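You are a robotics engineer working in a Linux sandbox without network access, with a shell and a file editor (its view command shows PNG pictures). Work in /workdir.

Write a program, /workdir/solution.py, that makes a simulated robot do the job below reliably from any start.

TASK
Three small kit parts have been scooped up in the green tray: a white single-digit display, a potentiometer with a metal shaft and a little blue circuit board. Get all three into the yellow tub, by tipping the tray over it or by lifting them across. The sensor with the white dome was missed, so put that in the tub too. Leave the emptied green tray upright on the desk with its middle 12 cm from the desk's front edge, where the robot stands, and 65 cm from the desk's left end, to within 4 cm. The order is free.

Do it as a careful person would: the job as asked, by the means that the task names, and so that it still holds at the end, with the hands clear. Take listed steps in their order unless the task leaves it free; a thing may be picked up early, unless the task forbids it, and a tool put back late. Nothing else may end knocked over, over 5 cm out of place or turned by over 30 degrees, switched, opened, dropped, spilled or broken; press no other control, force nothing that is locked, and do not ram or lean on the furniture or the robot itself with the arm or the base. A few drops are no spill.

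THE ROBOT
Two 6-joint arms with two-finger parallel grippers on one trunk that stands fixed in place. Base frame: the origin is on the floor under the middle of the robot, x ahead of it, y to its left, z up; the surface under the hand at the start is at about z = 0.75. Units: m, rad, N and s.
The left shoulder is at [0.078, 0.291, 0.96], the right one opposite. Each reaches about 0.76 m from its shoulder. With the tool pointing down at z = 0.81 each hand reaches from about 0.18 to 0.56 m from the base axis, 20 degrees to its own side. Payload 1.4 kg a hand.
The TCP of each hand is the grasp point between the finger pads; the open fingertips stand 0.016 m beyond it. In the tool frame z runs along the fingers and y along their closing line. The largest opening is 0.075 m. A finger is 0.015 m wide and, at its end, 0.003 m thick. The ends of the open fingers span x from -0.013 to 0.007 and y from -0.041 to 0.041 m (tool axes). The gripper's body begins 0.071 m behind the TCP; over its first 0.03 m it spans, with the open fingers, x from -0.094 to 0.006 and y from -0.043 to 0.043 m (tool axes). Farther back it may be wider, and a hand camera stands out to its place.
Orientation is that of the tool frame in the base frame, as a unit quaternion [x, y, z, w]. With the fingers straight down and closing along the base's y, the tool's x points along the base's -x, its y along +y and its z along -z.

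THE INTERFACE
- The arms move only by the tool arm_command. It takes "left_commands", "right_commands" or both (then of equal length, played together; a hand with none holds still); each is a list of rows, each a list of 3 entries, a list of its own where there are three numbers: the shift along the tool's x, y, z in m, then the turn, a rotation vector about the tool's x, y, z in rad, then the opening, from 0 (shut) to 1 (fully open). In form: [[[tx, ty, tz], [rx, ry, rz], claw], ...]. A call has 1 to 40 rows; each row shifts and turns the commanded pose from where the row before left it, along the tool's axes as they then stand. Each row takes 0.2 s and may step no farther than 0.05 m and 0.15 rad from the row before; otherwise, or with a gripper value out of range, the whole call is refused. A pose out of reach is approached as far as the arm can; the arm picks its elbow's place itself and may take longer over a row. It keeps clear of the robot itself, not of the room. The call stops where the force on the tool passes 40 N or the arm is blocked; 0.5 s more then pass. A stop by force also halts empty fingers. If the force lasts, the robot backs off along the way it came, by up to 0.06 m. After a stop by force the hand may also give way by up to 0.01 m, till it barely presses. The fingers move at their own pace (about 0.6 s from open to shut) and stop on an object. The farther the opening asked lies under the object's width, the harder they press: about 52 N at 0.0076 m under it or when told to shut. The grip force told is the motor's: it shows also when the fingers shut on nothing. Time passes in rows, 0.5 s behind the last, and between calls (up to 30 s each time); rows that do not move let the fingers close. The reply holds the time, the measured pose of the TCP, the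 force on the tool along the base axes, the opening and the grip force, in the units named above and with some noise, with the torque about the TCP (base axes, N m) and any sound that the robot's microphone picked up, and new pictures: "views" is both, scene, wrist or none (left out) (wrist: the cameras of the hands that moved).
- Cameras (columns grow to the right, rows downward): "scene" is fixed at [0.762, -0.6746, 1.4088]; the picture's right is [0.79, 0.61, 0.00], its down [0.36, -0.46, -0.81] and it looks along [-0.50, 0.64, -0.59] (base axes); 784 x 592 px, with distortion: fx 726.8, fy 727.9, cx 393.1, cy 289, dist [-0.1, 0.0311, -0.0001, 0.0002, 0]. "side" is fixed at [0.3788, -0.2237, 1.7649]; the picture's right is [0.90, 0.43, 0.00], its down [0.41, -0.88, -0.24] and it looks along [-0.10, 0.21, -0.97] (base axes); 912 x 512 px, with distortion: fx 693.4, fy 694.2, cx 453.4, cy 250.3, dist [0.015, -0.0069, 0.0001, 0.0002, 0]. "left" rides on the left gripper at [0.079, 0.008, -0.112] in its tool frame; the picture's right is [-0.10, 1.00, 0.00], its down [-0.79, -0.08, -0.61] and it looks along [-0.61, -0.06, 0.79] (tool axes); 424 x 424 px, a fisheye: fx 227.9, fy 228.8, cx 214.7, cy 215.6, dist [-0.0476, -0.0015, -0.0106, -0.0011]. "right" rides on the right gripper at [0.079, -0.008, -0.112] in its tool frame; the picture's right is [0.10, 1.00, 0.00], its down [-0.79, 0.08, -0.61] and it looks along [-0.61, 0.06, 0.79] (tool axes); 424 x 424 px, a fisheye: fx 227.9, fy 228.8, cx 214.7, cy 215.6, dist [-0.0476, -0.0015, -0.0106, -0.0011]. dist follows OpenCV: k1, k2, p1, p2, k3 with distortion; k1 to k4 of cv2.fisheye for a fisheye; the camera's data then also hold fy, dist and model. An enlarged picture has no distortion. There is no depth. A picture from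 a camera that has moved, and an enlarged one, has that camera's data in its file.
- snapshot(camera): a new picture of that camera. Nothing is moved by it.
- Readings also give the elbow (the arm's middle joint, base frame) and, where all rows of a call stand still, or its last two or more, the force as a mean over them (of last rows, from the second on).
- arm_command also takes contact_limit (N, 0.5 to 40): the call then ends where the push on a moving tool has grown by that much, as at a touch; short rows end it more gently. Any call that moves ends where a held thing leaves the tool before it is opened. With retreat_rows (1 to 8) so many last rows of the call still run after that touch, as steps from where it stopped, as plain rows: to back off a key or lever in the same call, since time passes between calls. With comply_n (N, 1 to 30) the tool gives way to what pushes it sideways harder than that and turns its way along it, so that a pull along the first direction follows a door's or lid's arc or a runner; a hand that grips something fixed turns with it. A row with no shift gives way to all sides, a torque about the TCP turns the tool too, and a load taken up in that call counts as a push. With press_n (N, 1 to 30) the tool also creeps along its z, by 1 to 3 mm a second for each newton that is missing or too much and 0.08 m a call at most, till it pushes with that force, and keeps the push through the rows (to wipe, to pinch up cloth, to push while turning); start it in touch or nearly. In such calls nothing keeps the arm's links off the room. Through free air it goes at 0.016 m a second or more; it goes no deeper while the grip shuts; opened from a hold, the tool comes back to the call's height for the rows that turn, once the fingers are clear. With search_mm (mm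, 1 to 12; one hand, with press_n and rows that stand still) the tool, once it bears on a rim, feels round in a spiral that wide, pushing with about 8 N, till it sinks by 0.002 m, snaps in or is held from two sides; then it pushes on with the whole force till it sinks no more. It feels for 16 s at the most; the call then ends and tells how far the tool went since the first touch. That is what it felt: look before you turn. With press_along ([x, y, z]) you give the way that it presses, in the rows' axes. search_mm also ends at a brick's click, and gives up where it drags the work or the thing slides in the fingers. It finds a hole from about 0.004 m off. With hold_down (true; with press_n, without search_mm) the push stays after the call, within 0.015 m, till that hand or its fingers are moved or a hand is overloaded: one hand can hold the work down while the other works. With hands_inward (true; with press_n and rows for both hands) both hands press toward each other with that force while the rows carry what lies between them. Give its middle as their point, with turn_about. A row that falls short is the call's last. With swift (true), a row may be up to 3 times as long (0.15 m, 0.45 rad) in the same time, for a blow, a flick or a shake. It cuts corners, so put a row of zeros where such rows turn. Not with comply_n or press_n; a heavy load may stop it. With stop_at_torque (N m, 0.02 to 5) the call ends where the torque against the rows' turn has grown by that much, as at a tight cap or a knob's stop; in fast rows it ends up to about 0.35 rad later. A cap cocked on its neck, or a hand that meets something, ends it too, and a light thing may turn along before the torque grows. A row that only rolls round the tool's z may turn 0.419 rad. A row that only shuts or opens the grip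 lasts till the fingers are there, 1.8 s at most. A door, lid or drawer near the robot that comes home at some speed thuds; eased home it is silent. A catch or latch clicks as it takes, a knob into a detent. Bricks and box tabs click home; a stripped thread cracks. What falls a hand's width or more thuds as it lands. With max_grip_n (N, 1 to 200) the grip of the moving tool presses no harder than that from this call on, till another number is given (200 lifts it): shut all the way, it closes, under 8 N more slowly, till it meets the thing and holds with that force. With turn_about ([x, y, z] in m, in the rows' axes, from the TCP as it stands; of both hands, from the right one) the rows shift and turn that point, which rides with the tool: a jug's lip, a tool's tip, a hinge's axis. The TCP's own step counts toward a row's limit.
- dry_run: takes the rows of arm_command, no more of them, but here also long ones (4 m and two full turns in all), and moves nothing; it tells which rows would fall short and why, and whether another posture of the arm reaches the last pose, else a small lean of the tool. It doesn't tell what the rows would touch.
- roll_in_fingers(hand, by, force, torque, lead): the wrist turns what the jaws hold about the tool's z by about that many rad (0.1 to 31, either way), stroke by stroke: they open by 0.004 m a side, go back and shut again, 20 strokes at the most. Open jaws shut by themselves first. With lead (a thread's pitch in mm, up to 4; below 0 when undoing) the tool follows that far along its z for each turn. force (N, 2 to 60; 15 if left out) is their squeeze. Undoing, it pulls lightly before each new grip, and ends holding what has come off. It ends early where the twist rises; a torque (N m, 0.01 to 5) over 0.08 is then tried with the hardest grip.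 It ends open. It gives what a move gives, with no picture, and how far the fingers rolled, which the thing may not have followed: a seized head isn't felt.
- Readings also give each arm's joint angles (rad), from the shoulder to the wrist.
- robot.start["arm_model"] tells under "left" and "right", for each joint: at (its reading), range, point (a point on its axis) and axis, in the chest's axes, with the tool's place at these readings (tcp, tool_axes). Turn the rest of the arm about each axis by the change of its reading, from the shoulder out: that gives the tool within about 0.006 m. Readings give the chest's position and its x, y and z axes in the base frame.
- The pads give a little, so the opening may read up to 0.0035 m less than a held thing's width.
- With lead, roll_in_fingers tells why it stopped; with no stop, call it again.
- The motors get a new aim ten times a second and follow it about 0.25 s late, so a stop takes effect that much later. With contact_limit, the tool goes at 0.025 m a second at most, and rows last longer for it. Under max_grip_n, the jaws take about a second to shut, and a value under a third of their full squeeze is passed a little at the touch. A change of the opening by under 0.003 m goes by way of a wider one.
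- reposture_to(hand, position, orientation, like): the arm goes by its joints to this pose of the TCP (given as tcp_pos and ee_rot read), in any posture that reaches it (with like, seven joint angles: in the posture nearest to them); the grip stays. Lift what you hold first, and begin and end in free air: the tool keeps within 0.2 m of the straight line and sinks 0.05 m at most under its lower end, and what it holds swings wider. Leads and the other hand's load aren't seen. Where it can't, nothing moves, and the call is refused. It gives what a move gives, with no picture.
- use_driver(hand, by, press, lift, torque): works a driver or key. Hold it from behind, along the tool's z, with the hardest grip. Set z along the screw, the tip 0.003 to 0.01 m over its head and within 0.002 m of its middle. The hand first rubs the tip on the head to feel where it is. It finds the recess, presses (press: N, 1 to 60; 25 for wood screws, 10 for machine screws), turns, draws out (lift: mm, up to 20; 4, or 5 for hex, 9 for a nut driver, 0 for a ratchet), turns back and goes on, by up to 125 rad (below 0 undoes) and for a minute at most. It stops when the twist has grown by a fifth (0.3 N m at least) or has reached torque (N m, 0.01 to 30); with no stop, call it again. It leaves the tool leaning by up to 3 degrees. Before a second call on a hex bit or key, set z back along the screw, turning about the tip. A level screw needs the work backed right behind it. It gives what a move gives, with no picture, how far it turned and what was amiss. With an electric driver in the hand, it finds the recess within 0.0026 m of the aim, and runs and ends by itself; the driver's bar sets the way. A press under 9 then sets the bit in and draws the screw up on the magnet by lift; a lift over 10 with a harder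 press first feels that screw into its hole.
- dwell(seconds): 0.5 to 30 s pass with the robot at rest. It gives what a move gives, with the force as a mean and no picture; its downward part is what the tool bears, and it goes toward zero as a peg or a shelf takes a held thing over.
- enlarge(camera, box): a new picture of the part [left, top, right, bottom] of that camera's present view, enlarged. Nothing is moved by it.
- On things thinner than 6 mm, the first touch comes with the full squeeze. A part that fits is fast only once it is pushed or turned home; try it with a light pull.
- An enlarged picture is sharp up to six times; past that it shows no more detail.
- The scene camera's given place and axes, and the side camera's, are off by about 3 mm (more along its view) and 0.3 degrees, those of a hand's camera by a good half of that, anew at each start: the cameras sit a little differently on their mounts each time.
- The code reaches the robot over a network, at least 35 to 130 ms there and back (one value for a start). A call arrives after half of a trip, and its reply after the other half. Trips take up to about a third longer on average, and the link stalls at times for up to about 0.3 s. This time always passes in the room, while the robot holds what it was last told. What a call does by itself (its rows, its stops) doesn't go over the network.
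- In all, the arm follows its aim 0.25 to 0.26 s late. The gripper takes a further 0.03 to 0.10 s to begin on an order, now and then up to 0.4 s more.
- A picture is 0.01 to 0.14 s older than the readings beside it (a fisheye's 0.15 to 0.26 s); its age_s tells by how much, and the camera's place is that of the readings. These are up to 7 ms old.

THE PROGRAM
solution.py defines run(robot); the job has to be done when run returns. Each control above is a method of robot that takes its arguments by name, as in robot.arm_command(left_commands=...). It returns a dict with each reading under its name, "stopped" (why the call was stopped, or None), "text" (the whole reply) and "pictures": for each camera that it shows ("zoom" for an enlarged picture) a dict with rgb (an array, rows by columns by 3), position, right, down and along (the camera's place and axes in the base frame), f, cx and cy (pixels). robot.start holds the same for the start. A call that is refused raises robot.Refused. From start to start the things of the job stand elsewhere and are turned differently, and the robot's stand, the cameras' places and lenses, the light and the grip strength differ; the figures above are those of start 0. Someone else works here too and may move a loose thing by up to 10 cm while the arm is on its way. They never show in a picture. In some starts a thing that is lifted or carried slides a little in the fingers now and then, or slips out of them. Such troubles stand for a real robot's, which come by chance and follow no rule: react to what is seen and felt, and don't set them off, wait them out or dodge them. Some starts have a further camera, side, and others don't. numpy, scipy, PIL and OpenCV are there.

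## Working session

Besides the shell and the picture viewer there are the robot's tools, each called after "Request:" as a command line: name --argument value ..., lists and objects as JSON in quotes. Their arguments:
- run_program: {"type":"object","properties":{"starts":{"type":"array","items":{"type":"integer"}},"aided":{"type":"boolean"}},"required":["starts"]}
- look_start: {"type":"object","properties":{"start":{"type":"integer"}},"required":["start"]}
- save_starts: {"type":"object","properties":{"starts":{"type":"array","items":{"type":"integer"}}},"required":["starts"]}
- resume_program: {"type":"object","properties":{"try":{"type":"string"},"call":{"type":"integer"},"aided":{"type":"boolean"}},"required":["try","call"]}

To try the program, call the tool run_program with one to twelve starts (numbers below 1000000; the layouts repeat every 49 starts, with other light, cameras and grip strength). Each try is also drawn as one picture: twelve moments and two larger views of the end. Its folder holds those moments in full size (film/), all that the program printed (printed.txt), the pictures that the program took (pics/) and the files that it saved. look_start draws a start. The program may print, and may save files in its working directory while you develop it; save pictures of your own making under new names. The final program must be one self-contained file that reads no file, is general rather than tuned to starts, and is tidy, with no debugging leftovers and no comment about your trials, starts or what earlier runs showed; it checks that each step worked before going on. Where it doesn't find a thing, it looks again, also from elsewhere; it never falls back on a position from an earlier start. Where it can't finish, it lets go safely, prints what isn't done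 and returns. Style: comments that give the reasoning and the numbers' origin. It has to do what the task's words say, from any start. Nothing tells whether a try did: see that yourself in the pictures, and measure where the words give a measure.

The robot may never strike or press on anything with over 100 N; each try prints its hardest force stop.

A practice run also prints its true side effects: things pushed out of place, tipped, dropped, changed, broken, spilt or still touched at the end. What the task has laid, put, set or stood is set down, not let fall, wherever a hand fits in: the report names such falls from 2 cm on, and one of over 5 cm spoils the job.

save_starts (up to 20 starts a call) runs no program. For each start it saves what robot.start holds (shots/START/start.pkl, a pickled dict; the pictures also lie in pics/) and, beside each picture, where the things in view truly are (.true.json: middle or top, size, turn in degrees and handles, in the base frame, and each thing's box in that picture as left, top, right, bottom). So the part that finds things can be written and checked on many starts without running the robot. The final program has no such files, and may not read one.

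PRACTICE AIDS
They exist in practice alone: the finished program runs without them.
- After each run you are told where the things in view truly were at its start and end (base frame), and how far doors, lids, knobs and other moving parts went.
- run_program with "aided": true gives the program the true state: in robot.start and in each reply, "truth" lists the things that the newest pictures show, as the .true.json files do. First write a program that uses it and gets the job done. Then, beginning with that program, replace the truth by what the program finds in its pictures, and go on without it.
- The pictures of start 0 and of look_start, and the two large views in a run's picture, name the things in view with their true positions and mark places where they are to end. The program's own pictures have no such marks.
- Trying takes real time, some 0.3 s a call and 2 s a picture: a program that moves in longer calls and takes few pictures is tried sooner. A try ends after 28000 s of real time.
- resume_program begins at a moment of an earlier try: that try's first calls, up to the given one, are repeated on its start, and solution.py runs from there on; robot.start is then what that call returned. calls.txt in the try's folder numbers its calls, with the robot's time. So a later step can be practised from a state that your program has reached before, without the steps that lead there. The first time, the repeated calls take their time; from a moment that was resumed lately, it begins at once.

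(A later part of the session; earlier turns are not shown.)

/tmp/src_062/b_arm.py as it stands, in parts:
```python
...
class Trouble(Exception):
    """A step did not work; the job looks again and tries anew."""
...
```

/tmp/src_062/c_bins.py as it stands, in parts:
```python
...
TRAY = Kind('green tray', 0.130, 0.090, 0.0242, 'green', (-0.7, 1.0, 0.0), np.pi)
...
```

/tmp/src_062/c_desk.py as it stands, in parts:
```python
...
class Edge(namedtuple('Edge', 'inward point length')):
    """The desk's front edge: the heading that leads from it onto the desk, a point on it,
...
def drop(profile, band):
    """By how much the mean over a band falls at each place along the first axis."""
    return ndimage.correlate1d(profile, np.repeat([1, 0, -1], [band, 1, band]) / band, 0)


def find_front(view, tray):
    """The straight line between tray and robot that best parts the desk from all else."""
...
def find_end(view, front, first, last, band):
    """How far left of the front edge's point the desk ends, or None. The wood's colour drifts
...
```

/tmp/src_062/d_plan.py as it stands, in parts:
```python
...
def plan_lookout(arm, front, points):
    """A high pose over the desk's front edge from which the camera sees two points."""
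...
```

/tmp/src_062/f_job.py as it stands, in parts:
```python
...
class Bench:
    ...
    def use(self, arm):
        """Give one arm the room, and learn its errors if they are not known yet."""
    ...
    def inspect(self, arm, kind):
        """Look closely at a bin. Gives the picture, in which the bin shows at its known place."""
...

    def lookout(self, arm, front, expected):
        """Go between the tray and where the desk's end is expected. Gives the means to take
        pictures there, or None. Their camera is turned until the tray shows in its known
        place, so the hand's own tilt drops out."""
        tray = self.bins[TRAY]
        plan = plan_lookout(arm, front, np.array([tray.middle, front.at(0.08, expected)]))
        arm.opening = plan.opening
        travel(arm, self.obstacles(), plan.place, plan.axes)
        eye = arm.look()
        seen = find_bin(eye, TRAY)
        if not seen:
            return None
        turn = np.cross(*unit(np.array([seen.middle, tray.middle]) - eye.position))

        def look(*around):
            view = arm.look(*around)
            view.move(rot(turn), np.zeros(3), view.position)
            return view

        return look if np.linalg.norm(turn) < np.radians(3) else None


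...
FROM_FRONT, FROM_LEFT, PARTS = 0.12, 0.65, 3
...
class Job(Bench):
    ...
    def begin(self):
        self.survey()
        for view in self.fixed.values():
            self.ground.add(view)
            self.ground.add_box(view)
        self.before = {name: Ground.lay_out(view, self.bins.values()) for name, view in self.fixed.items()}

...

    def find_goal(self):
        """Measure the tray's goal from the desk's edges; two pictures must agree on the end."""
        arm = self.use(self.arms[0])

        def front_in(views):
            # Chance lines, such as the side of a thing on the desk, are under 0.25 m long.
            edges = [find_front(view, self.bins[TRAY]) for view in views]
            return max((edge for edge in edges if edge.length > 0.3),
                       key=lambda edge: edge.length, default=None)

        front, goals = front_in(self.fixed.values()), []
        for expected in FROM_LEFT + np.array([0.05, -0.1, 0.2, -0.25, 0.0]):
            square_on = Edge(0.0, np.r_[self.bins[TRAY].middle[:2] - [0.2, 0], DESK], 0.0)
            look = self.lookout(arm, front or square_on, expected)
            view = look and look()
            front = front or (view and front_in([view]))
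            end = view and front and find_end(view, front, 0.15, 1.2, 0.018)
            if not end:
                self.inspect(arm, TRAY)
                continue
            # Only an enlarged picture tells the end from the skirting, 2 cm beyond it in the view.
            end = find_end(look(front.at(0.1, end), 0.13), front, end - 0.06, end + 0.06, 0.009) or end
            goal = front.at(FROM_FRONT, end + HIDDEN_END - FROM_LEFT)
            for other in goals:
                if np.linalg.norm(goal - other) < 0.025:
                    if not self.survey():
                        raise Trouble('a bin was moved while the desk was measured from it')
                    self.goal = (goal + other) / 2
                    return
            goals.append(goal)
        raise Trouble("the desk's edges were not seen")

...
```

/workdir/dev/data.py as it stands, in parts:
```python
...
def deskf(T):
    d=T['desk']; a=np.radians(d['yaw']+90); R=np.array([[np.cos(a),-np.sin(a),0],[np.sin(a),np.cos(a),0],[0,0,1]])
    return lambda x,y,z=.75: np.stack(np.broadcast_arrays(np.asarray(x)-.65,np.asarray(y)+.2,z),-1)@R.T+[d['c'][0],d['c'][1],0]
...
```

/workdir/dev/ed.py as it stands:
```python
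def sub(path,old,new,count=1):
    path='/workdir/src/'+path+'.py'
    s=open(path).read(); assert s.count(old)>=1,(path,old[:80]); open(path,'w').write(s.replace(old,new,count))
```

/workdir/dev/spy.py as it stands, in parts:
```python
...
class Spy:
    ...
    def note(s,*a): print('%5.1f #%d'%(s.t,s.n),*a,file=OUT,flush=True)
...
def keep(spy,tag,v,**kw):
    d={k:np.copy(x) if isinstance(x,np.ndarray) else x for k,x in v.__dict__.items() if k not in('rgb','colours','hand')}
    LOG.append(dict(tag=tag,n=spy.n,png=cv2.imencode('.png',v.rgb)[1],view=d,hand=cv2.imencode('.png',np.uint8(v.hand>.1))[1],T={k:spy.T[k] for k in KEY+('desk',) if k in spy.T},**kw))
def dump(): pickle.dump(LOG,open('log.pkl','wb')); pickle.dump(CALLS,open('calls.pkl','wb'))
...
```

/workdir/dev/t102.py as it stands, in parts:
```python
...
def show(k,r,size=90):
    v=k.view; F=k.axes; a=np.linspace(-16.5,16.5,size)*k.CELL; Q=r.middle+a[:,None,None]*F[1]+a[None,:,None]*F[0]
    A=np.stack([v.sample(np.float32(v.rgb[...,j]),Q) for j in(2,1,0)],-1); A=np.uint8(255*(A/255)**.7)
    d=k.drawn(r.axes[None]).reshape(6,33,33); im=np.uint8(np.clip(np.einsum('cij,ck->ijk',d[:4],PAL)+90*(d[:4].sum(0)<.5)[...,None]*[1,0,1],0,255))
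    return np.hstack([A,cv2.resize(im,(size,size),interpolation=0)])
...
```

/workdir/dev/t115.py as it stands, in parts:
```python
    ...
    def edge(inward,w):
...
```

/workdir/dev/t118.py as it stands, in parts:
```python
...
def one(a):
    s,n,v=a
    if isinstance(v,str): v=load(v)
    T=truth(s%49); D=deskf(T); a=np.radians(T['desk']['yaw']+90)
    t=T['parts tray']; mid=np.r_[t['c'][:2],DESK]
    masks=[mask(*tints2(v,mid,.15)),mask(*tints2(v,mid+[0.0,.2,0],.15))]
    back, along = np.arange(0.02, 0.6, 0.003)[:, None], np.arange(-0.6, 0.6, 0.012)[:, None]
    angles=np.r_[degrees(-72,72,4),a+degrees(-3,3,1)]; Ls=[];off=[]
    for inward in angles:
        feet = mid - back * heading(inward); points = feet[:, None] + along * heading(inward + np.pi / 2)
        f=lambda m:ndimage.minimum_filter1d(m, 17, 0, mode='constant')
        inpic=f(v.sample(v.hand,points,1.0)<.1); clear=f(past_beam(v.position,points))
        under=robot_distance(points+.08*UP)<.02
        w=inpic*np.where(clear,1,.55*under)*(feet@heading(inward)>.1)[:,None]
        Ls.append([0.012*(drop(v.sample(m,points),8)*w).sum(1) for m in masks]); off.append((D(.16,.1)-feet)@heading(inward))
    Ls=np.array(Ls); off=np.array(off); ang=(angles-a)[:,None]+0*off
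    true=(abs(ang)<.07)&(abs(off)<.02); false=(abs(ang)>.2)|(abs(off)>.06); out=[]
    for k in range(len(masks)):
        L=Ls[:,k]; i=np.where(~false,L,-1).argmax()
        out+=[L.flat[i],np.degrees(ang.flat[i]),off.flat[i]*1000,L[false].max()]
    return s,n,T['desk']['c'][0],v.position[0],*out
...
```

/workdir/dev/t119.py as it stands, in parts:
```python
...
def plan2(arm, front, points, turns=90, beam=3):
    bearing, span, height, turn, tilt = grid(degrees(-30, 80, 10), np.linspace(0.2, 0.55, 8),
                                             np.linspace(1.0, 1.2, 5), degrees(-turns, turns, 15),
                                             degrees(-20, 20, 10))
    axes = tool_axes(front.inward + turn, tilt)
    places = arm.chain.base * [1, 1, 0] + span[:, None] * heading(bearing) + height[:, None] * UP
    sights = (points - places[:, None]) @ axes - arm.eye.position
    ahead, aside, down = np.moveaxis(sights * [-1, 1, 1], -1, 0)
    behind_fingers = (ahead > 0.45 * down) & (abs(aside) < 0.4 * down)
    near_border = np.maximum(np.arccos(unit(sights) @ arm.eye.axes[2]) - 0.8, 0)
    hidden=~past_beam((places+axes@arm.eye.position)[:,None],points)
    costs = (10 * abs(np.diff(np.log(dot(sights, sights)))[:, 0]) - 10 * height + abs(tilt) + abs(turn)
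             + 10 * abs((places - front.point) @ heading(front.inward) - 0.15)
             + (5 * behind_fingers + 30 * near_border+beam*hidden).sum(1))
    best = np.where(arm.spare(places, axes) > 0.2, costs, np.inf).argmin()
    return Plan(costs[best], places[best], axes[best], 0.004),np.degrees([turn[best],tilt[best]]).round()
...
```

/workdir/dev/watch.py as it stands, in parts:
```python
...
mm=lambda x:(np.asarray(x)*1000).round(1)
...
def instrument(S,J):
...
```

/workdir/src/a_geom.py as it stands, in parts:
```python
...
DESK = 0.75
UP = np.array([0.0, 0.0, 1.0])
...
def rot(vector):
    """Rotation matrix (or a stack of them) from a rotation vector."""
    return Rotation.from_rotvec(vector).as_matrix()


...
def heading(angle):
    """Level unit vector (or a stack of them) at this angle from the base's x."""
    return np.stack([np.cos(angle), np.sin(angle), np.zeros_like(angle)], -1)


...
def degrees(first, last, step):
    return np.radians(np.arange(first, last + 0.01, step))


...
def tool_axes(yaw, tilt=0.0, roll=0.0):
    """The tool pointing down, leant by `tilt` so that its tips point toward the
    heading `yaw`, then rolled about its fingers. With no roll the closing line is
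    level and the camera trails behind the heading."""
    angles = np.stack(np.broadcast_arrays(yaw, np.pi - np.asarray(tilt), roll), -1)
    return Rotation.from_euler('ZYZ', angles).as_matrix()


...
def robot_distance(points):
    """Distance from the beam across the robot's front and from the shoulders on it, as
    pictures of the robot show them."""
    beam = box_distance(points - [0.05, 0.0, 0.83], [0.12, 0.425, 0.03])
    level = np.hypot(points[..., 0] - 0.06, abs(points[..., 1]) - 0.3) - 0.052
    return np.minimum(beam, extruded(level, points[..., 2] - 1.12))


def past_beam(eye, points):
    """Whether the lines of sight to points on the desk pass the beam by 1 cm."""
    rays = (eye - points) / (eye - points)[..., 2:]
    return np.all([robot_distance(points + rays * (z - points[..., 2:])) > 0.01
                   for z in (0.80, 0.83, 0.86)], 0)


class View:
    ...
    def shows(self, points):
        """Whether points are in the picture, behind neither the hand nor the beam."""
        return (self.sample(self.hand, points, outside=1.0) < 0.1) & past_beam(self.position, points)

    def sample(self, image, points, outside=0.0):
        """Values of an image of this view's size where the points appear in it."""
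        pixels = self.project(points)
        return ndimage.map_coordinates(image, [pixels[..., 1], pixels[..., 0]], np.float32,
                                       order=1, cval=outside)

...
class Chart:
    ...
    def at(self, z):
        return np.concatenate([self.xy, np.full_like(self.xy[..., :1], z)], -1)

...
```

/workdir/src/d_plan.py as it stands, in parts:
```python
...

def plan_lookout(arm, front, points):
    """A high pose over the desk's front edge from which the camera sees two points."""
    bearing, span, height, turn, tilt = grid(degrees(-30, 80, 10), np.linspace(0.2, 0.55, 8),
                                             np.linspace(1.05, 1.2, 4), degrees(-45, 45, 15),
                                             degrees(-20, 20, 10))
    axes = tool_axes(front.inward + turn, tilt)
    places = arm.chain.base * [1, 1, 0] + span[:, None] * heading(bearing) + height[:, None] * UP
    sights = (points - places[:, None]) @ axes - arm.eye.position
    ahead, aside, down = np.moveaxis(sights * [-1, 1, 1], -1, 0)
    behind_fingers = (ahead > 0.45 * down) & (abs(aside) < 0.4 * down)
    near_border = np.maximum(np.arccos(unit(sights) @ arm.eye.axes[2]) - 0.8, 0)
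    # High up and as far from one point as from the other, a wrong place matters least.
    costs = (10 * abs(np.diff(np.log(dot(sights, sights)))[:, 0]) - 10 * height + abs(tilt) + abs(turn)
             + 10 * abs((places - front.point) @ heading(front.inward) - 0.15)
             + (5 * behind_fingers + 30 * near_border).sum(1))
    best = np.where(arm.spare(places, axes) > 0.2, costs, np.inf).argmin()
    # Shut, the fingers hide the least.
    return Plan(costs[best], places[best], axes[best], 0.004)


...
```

```bash
cd /workdir/dev; cat ed.py; python - <<'E'
from ed import sub
sub('c_desk','''        points = feet[:, None] + along * heading(inward + np.pi / 2)
        seen = ndimage.minimum_filter1d(view.shows(points), 17, 0, mode='constant')
        lengths = 0.012 * (drop(view.sample(desk, points), 8) * seen).sum(1)
        return Edge''','''        points = feet[:, None] + along * heading(inward + np.pi / 2)
        framed, clear = (ndimage.minimum_filter1d(mask, 17, 0, mode='constant') for mask in (
            view.sample(view.hand, points, outside=1.0) < 0.1, past_beam(view.position, points)))
        # An edge under the beam's front is hard to tell from the beam itself, so there it
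        # counts about half. The desk cannot reach to within 0.1 m of the robot's column.
        under = robot_distance(points + 0.08 * UP) < 0.02
        weights = framed * np.maximum(clear, 0.55 * under) * (points @ heading(inward) > 0.1)
        lengths = 0.012 * (drop(view.sample(desk, points), 8) * weights).sum(1)
        return Edge''')
sub('d_plan','''def plan_lookout(arm, front, points):
    """A high pose over the desk's front edge from which the camera sees two points."""''','''def plan_lookout(arm, front, points, facing):
    """A high pose over the desk's front edge from which the camera sees all the points. It
    looks across the edge, or about `facing` (rad) to the left of that."""''')
sub('d_plan','axes = tool_axes(front.inward + turn, tilt)','axes = tool_axes(front.inward + facing + turn, tilt)')
sub('d_plan','# High up and as far from one point as from the other, a wrong place matters least.','# High up and as far from the first point as from the second, a wrong place matters least.')
sub('f_job','''    def lookout(self, arm, front, expected):
        """Go between the tray and where the desk's end is expected. Gives the means to take
        pictures there, or None. Their camera is turned until the tray shows in its known
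        place, so the hand's own tilt drops out."""
        tray = self.bins[TRAY]
        plan = plan_lookout(arm, front, np.array([tray.middle, front.at(0.08, expected)]))
''','''    def lookout(self, arm, front, points, facing=0.0):
        """Go where both the tray and these points show. Gives the means to take pictures
        there, or None. Their camera is turned until the tray shows in its known place, so
        the hand's own tilt drops out."""
        tray = self.bins[TRAY]
        plan = plan_lookout(arm, front, np.vstack([tray.middle, points]), facing)
''')
sub('f_job','''    def find_goal(self):
        """Measure the tray's goal from the desk's edges; two pictures must agree on the end."""
        arm = self.use(self.arms[0])

        def front_in(views):
            # Chance lines, such as the side of a thing on the desk, are under 0.25 m long.
            edges = [find_front(view, self.bins[TRAY]) for view in views]
            return max((edge for edge in edges if edge.length > 0.3),
                       key=lambda edge: edge.length, default=None)

        front, goals = front_in(self.fixed.values()), []
        for expected in FROM_LEFT + np.array([0.05, -0.1, 0.2, -0.25, 0.0]):
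            square_on = Edge(0.0, np.r_[self.bins[TRAY].middle[:2] - [0.2, 0], DESK], 0.0)
            look = self.lookout(arm, front or square_on, expected)
            view = look and look()
            front = front or (view and front_in([view]))
            end = view and front and find_end(view, front, 0.15, 1.2, 0.018)
''','''    def front_views(self, arm):
        """Sets of pictures that may show the desk's front edge: the fixed cameras', then the
        hand's, looking along and across a guess at it."""
        yield self.fixed.values()
        guess = Edge(0.0, np.r_[self.bins[TRAY].middle[:2] - [0.2, 0], DESK], 0.0)
        for facing, lefts in ((-np.pi / 2, [0.5, 0.25, 0.0]), (0.0, [0.5, 0.25, 0.0]), (-np.pi / 2, [0.25, -0.25])):
            if look := self.lookout(arm, guess, guess.at(-0.05, lefts), facing):
                yield [look()]
            else:
                self.inspect(arm, TRAY)

    def measure_front(self, arm):
        for views in self.front_views(arm):
            front = max((find_front(view, self.bins[TRAY]) for view in views), key=lambda edge: edge.length)
            # Chance lines, such as the side of a thing on the desk, are under 0.3 m long.
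            if front.length > 0.33:
                return front
        raise Trouble("the desk's front edge was not seen")

    def find_goal(self):
        """Measure the tray's goal from the desk's edges; two pictures must agree on the end."""
        arm = self.use(self.arms[0])
        front, goals = self.measure_front(arm), []
        for expected in FROM_LEFT + np.array([0.05, -0.1, 0.2, -0.25, 0.0]):
            look = self.lookout(arm, front, front.at(0.08, expected))
            end = look and find_end(look(), front, 0.15, 1.2, 0.018)
''')
sub('f_job','''raise Trouble("the desk's edges were not seen")''','''raise Trouble("the desk's left end was not seen")''')
E
sed -n 1,140p watch.py
```

```text
def sub(path,old,new,count=1):
    path='/workdir/src/'+path+'.py'
    s=open(path).read(); assert s.count(old)>=1,(path,old[:80]); open(path,'w').write(s.replace(old,new,count))
from spy import *
import f_job,d_plan,functools
from f_job import *
from t13 import eul
from data import deskf
mm=lambda x:(np.asarray(x)*1000).round(1)
def trace(spy,obj,name,before=None,after=None):
    f=getattr(obj,name)
    @functools.wraps(f)
    def g(*a,**k):
        if before: before(*a,**k)
        try: r=f(*a,**k)
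        except Trouble as e:
            if not hasattr(e,'seen'): e.seen=1; spy.note('TROUBLE',name,e)
            raise
        if after: after(r,*a,**k)
        return r
    setattr(obj,name,g)
def instrument(S,J):
    T=S.T
    def err(k):
        t=T.get(KEY[0] if k is TRAY else KEY[1]); b=J.bins.get(k)
        if not b: return ['none']
        if not t: return [b.middle[:2].round(3),np.degrees(b.yaw).round(1)]
        return mm((b.middle-t['c'])[:2]),np.degrees(wrap(b.yaw-np.radians(t['yaw']),k.period)).round(1)
    def insp(r,arm,k,*a): S.note('inspect',arm.side,k.name,*err(k),np.degrees(arm.error[:6]).round(1),mm(arm.error[6:]).round()); keep(S,'inspect '+k.name,r,bin=(J.bins[k].middle,J.bins[k].yaw))
    trace(S,J,'inspect',after=insp)
    trace(S,J,'glance',after=lambda r,arm,k:S.note('glance',k.name,r and (mm((r.middle-J.bins[k].middle)[:2]),np.degrees(wrap(r.yaw-J.bins[k].yaw,k.period)).round(1)),*err(k)))
    def surv(r):
        S.note('survey',*err(TRAY),*err(TUB))
        for c,v in J.fixed.items(): keep(S,'parked '+c,v)
    trace(S,J,'survey',after=surv)
    trace(S,J,'search',before=lambda arm,k:S.note('SEARCH',k.name))
    trace(S,J,'approach',after=lambda r,arm,p,*a:S.note('approach',arm.side,mm(r),eul(p,arm),'o',mm(p.opening),'err',mm(arm.pose[0]-p.place),'bend %.2f'%(arm.joints[2]-.24)))
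    trace(S,J,'sight_sensor',after=lambda r,arm:S.note('sight',round(r.likeness,2),r.middle,np.degrees(r.yaw).round()))
    trace(S,J,'sight_stray',after=lambda r,arm,p:S.note('stray',p,r.middle,int(r.area*1e6)))
    trace(S,J,'count',after=lambda r:S.note('count',dict(J.done),int(J.filled*1e6)))
    def goal(r):
        S.note('goal',J.goal)
        if 'desk' in T: S.note('goal err',mm((J.goal-deskf(T)(.28,.1))@rot(UP*np.radians(T['desk']['yaw']+90))))
    trace(S,J,'find_goal',after=goal)
    for n in('shift_tray','take_from_tray','take_sensor','find_goal','recover','fetch_part','fetch_sensor','deliver','put_back'):
        trace(S,J,n,before=lambda *a,n=n:S.note('==',n))
    for a in J.arms:
        trace(S,a,'fingers',after=lambda r,o,**k:S.note('  fingers',round(o,4),r))
        trace(S,a,'check_eye',after=lambda r,a=a:S.note('  eye',a.side,r,mm(a.eye_error)))
        trace(S,a,'look',after=lambda r,*p,a=a:keep(S,('zoom ' if p else 'wide ')+a.side,r,pose=a.pose,at=p))
    def fs(r,v,near,rad,yaw=None): S.note('  fit_sensor',near,round(r.likeness,2)); keep(S,'sensor',v,near=near,r=rad)
    trace(S,f_job,'fit_sensor',after=fs)
    trace(S,Sensor,'sharpened',after=lambda r,s,v:S.note('  sharp',r and ('%.2f'%r.likeness,mm(r.middle-s.middle),np.degrees(r.yaw-s.yaw).round(1))))
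    trace(S,Sensor,'tracked',after=lambda r,s,v:(S.note('  tracked',r and ('%.2f'%r.likeness,mm(r.middle-s.middle),np.degrees(r.yaw-s.yaw).round(1))),setattr(S,'seen',r)))
    trace(S,f_job,'parts_in_tray',after=lambda r,*a:S.note('  parts',[int(p.area*1e6) for p in r]))
    trace(S,f_job,'find_front',after=lambda r,*a:S.note('  front',round(np.degrees(r.inward),1),r.point,round(r.length,2)))
    trace(S,f_job,'find_end',after=lambda r,v,f,a,b,band:(S.note('  end',r),keep(S,'lookout' if b==1.2 else 'endzoom',v)))
    import c_bins
    trace(S,c_bins,'fit_rim',after=lambda r,*a,**k:r[2]<.7 and S.note('  level share',round(r[2],2)))
    trace(S,f_job,'fit_rim',after=lambda r,*a,**k:r[2]<.7 and S.note('  rim share',round(r[2],2)))
    def tum(r,s,clues,reach):
        t=T['motion sensor']; c=r.middle+r.axes[:,2]*.0019
        S.note('  tumbled',len(clues),int(s.likeness),'>',int(r.likeness),'err',mm(c-t['c']),'tilt',int(np.degrees(np.arccos(r.axes[2,2]))),t.get('tilt'),'low',mm(r.cloud[:,2].min()-DESK),'slant',[int(np.degrees(np.arccos(-k.axes[2,2]))) for k in clues])
    trace(S,Tumbled,'fitted',after=lambda r,s,c,reach:len(c)==1 and tum(r,s,c,reach)); trace(S,f_job,'find_tumbled',after=lambda r,c,*a:tum(r,r,c,0))
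    trace(S,J,'find_stray',after=lambda r,w:S.note('  stray at',r))
    trace(S,J,'stand_nearer',before=lambda p:S.note('NEARER',round(p.cost,1),p.place,eul(p,J.load.arm)),after=lambda r,p:S.note('  stood',J.sensor.middle,np.degrees(J.sensor.yaw).round()))
    trace(S,J.ground,'newcomers',after=lambda r,*a:S.note('  newcomers',[p[:2].round(3) for p in r]))
class Enough(Exception): pass
def run(robot,side=True,troubles=5):
    S=Spy(robot,side); J=Job(S); instrument(S,J)
    def stop():
        if J.tries[J.recover]>troubles or S.t>800: raise Enough
    trace(S,J,'next_step',before=stop)
    try: J.work(); print(J.undone() or 'Done')
    except Enough: print('ENOUGH')
    except Exception: S.note(traceback.format_exc()); print('CRASH',traceback.format_exc()[-200:])
    S.note('END',*[(k[:6],(S.T[k]['c']).round(3)) for k in KEY if k in S.T]); dump()
def sensor_only(robot,side=False,troubles=2):
    S=Spy(robot,side); J=Job(S); instrument(S,J)
    try:
        J.begin()
        for k in range(troubles+1):
            try: J.take_sensor(); break
            except Trouble as t: print('Trouble',t); J.recover()
        if J.load: S.dwell(seconds=1.0); print('held',J.load.arm.width)
    except Exception: S.note(traceback.format_exc()); print('CRASH',traceback.format_exc()[-200:])
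    S.note('END',*[(k[:6],(S.T[k]['c']).round(3)) for k in KEY if k in S.T]); dump()

def sensor_many(robot,side=False,times=3):
    S=Spy(robot,side); J=Job(S); instrument(S,J); T=S.T
    def pos(): t=T['motion sensor']; return '%s y%s t%s'%(mm(t['c']-c0).round(),t['yaw'],t.get('tilt',0))
    def app(r,arm,p,*a): print(eul(p,arm),'core',mm((J.sensor.core-p.place)@p.axes),'got',mm((J.sensor.core-arm.pose[0])@arm.pose[1]),'h%.1f'%((arm.pose[0][2]-tips_below(arm.pose[1],p.opening)-J.sensor.floor)*1000),end=' ')
    trace(S,J,'approach',after=app)
    trace(S,J,'centre_on_sensor',after=lambda r,arm,p:print('seen',S.seen and mm((S.seen.middle-J.sensor.middle)@p.axes),'now',S.seen and mm((S.seen.core-arm.pose[0])@arm.pose[1]),end=' '))
    try:
        J.begin(); arm=J.arms[1]; J.park(J.arms[0]); arm.fingers(.075); arm.check_eye(); J.inspect(arm,TUB); J.ground.add(arm.look())
        J.sensor=J.locate_sensor(); c0=T['motion sensor']['c']
        for k in range(times):
            try:
                J.look_from_above(arm,J.sensor.middle); J.take_in_sight(arm,partial(J.sight_sensor,arm),'sensor')
                g=J.load.grasp; w=arm.width; arm.look(); print('w%.1f'%(w*1000),pos(),end=' ')
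                J.look_from_above(arm,J.bins[TUB].middle); arm.look(); print('carried w%.1f'%(arm.width*1000),end=' '); J.hold_on()
                travel(arm,J.obstacles(),g.place+CARRY*UP,g.axes,speed=.12); away=g.place+.01*(UP-g.axes[:,2]); arm.glide(np.r_[away[:2],g.place[2]+CARRY],g.axes); arm.glide(away,g.axes); arm.glide(g.place+.001*UP,g.axes,speed=.03)
                arm.fingers(g.opening+.002); J.load=None; arm.glide(away,g.axes); arm.glide(g.place+.04*UP,g.axes); arm.look(); print('back',pos())
            except Trouble as t: print('Trouble',t); J.recover(); J.let_go=None; J.shun.clear()
            if not J.sensor: break
    except Exception: S.note(traceback.format_exc()); print('CRASH',traceback.format_exc()[-200:])
    dump()

def settle_test(robot):
    import b_arm
    S=Spy(robot,False); J=Job(S); J.park(J.arms[0]); arm=J.arms[1]; rng=np.random.default_rng(1); D=np.radians
    def pose(bend):
        if bend is None: return np.array([.36,-.1,.87])+rng.normal(0,.02,3)*[1,1,.2],tool_axes(D(30+rng.normal(0,20)),D(15))
        ax=tool_axes(D(39),D(57),D(-25)); p=np.array([.66,-.035,.83])+rng.normal(0,.003,3); u=heading(arm.bearing(p))
        while arm.chain.bend(arm.solve(p,ax))>bend: p=p+.0002*u
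        return p,ax
    for bend in(.23,.30,.40):
      for b_arm.LEVER in(.08,.2):
        R=[]
        for k in range(6):
            p,ax=pose(bend); row=[]
            try:
                arm.glide(p+[-.06,-.02,.1],ax,.18); arm.anchor(); arm.glide(p+HOVER*UP,ax,.18); arm.anchor()
                arm.glide(p+.018*UP,ax); row+=[arm.pose[0]-p-.018*UP]
                arm.anchor(); arm.settle(p+.018*UP,ax,tries=2); arm.anchor(); row+=[arm.pose[0]-p-.018*UP]
                arm.glide(p,ax,.03); row+=[arm.pose[0]-p]
                for i in range(3): arm.settle(p,ax,tries=1); row+=[arm.pose[0]-p]
                R.append(row); S.note(bend,b_arm.LEVER,mm(row).ravel(),arm.chain.bend(arm.joints).round(2),np.degrees(rotvec(arm.pose[1]@ax.T)).round(1))
            except Trouble as t: print(t)
        R=np.array(R); print(bend,b_arm.LEVER,'rms',mm(np.sqrt((R**2).sum(2).mean(0))),'max',mm(np.linalg.norm(R,axis=2).max(0)),'z',mm(R[:,:,2].mean(0)))
    dump()

def pinch_map(robot,trials,site=(.33,-.72)):
    """Carries the sensor to free wood and tries sloped pinches on it: (tilt, roll, core x, core z, askew) each."""
    S=Spy(robot,False); J=Job(S); T=S.T; D=np.radians; site=np.r_[site,.7603]
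    def true(): t=T['motion sensor']; return t['c'].copy(),t['yaw'],t.get('tilt',0)
    try:
        J.begin(); arm=J.use(J.arms[1]); J.take_sensor(); g=J.load.grasp; s=J.sensor; print(eul(g,arm),mm((s.core-g.place)@g.axes)); Sensor.STANDING=.7603
        want=arm.bearing(site)+D(15)-np.pi/2
        def put(place,axes,s,opening,high):
            sw=arm.bearing(site)-arm.bearing(s.middle); turn=rot(UP*(sw+wrap(want-s.yaw-sw,np.pi))); p=site+turn@(place-s.middle); ax=turn@axes
            if high:
```

```bash
cd /workdir; cat >> dev/watch.py <<'E'

def front_test(robot):
    S=Spy(robot,False); J=Job(S); instrument(S,J); T=S.T
    try:
        J.begin(); arm=J.use(J.arms[0]); D=deskf(T); a=np.radians(T['desk']['yaw']+90); fronts=[]
        for views in J.front_views(arm):
            v=list(views)[0]; keep(S,'front',v,tray=(J.bins[TRAY].middle,J.bins[TRAY].yaw)); f=find_front(v,J.bins[TRAY]); fronts.append(f)
            print('cam',v.position.round(2),'len %.2f ang %.1f off %d'%(f.length,np.degrees(f.inward-a),1000*((D(.16,.1)-f.point)@heading(f.inward))))
        J.measure_front=lambda arm:next(f for f in fronts[1:] if f.length>.33)
        J.find_goal(); print('goal err',mm((J.goal-D(.28,.1))@rot(UP*a))[:2])
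    except Exception: S.note(traceback.format_exc()); print('CRASH',traceback.format_exc()[-200:])
    dump()
E
cat > solution.py <<'E'
import sys; sys.path.insert(0,'/workdir/dev'); import watch
def run(robot): watch.front_test(robot)
E
python -c "import solution"
```

```text
(no output)
```

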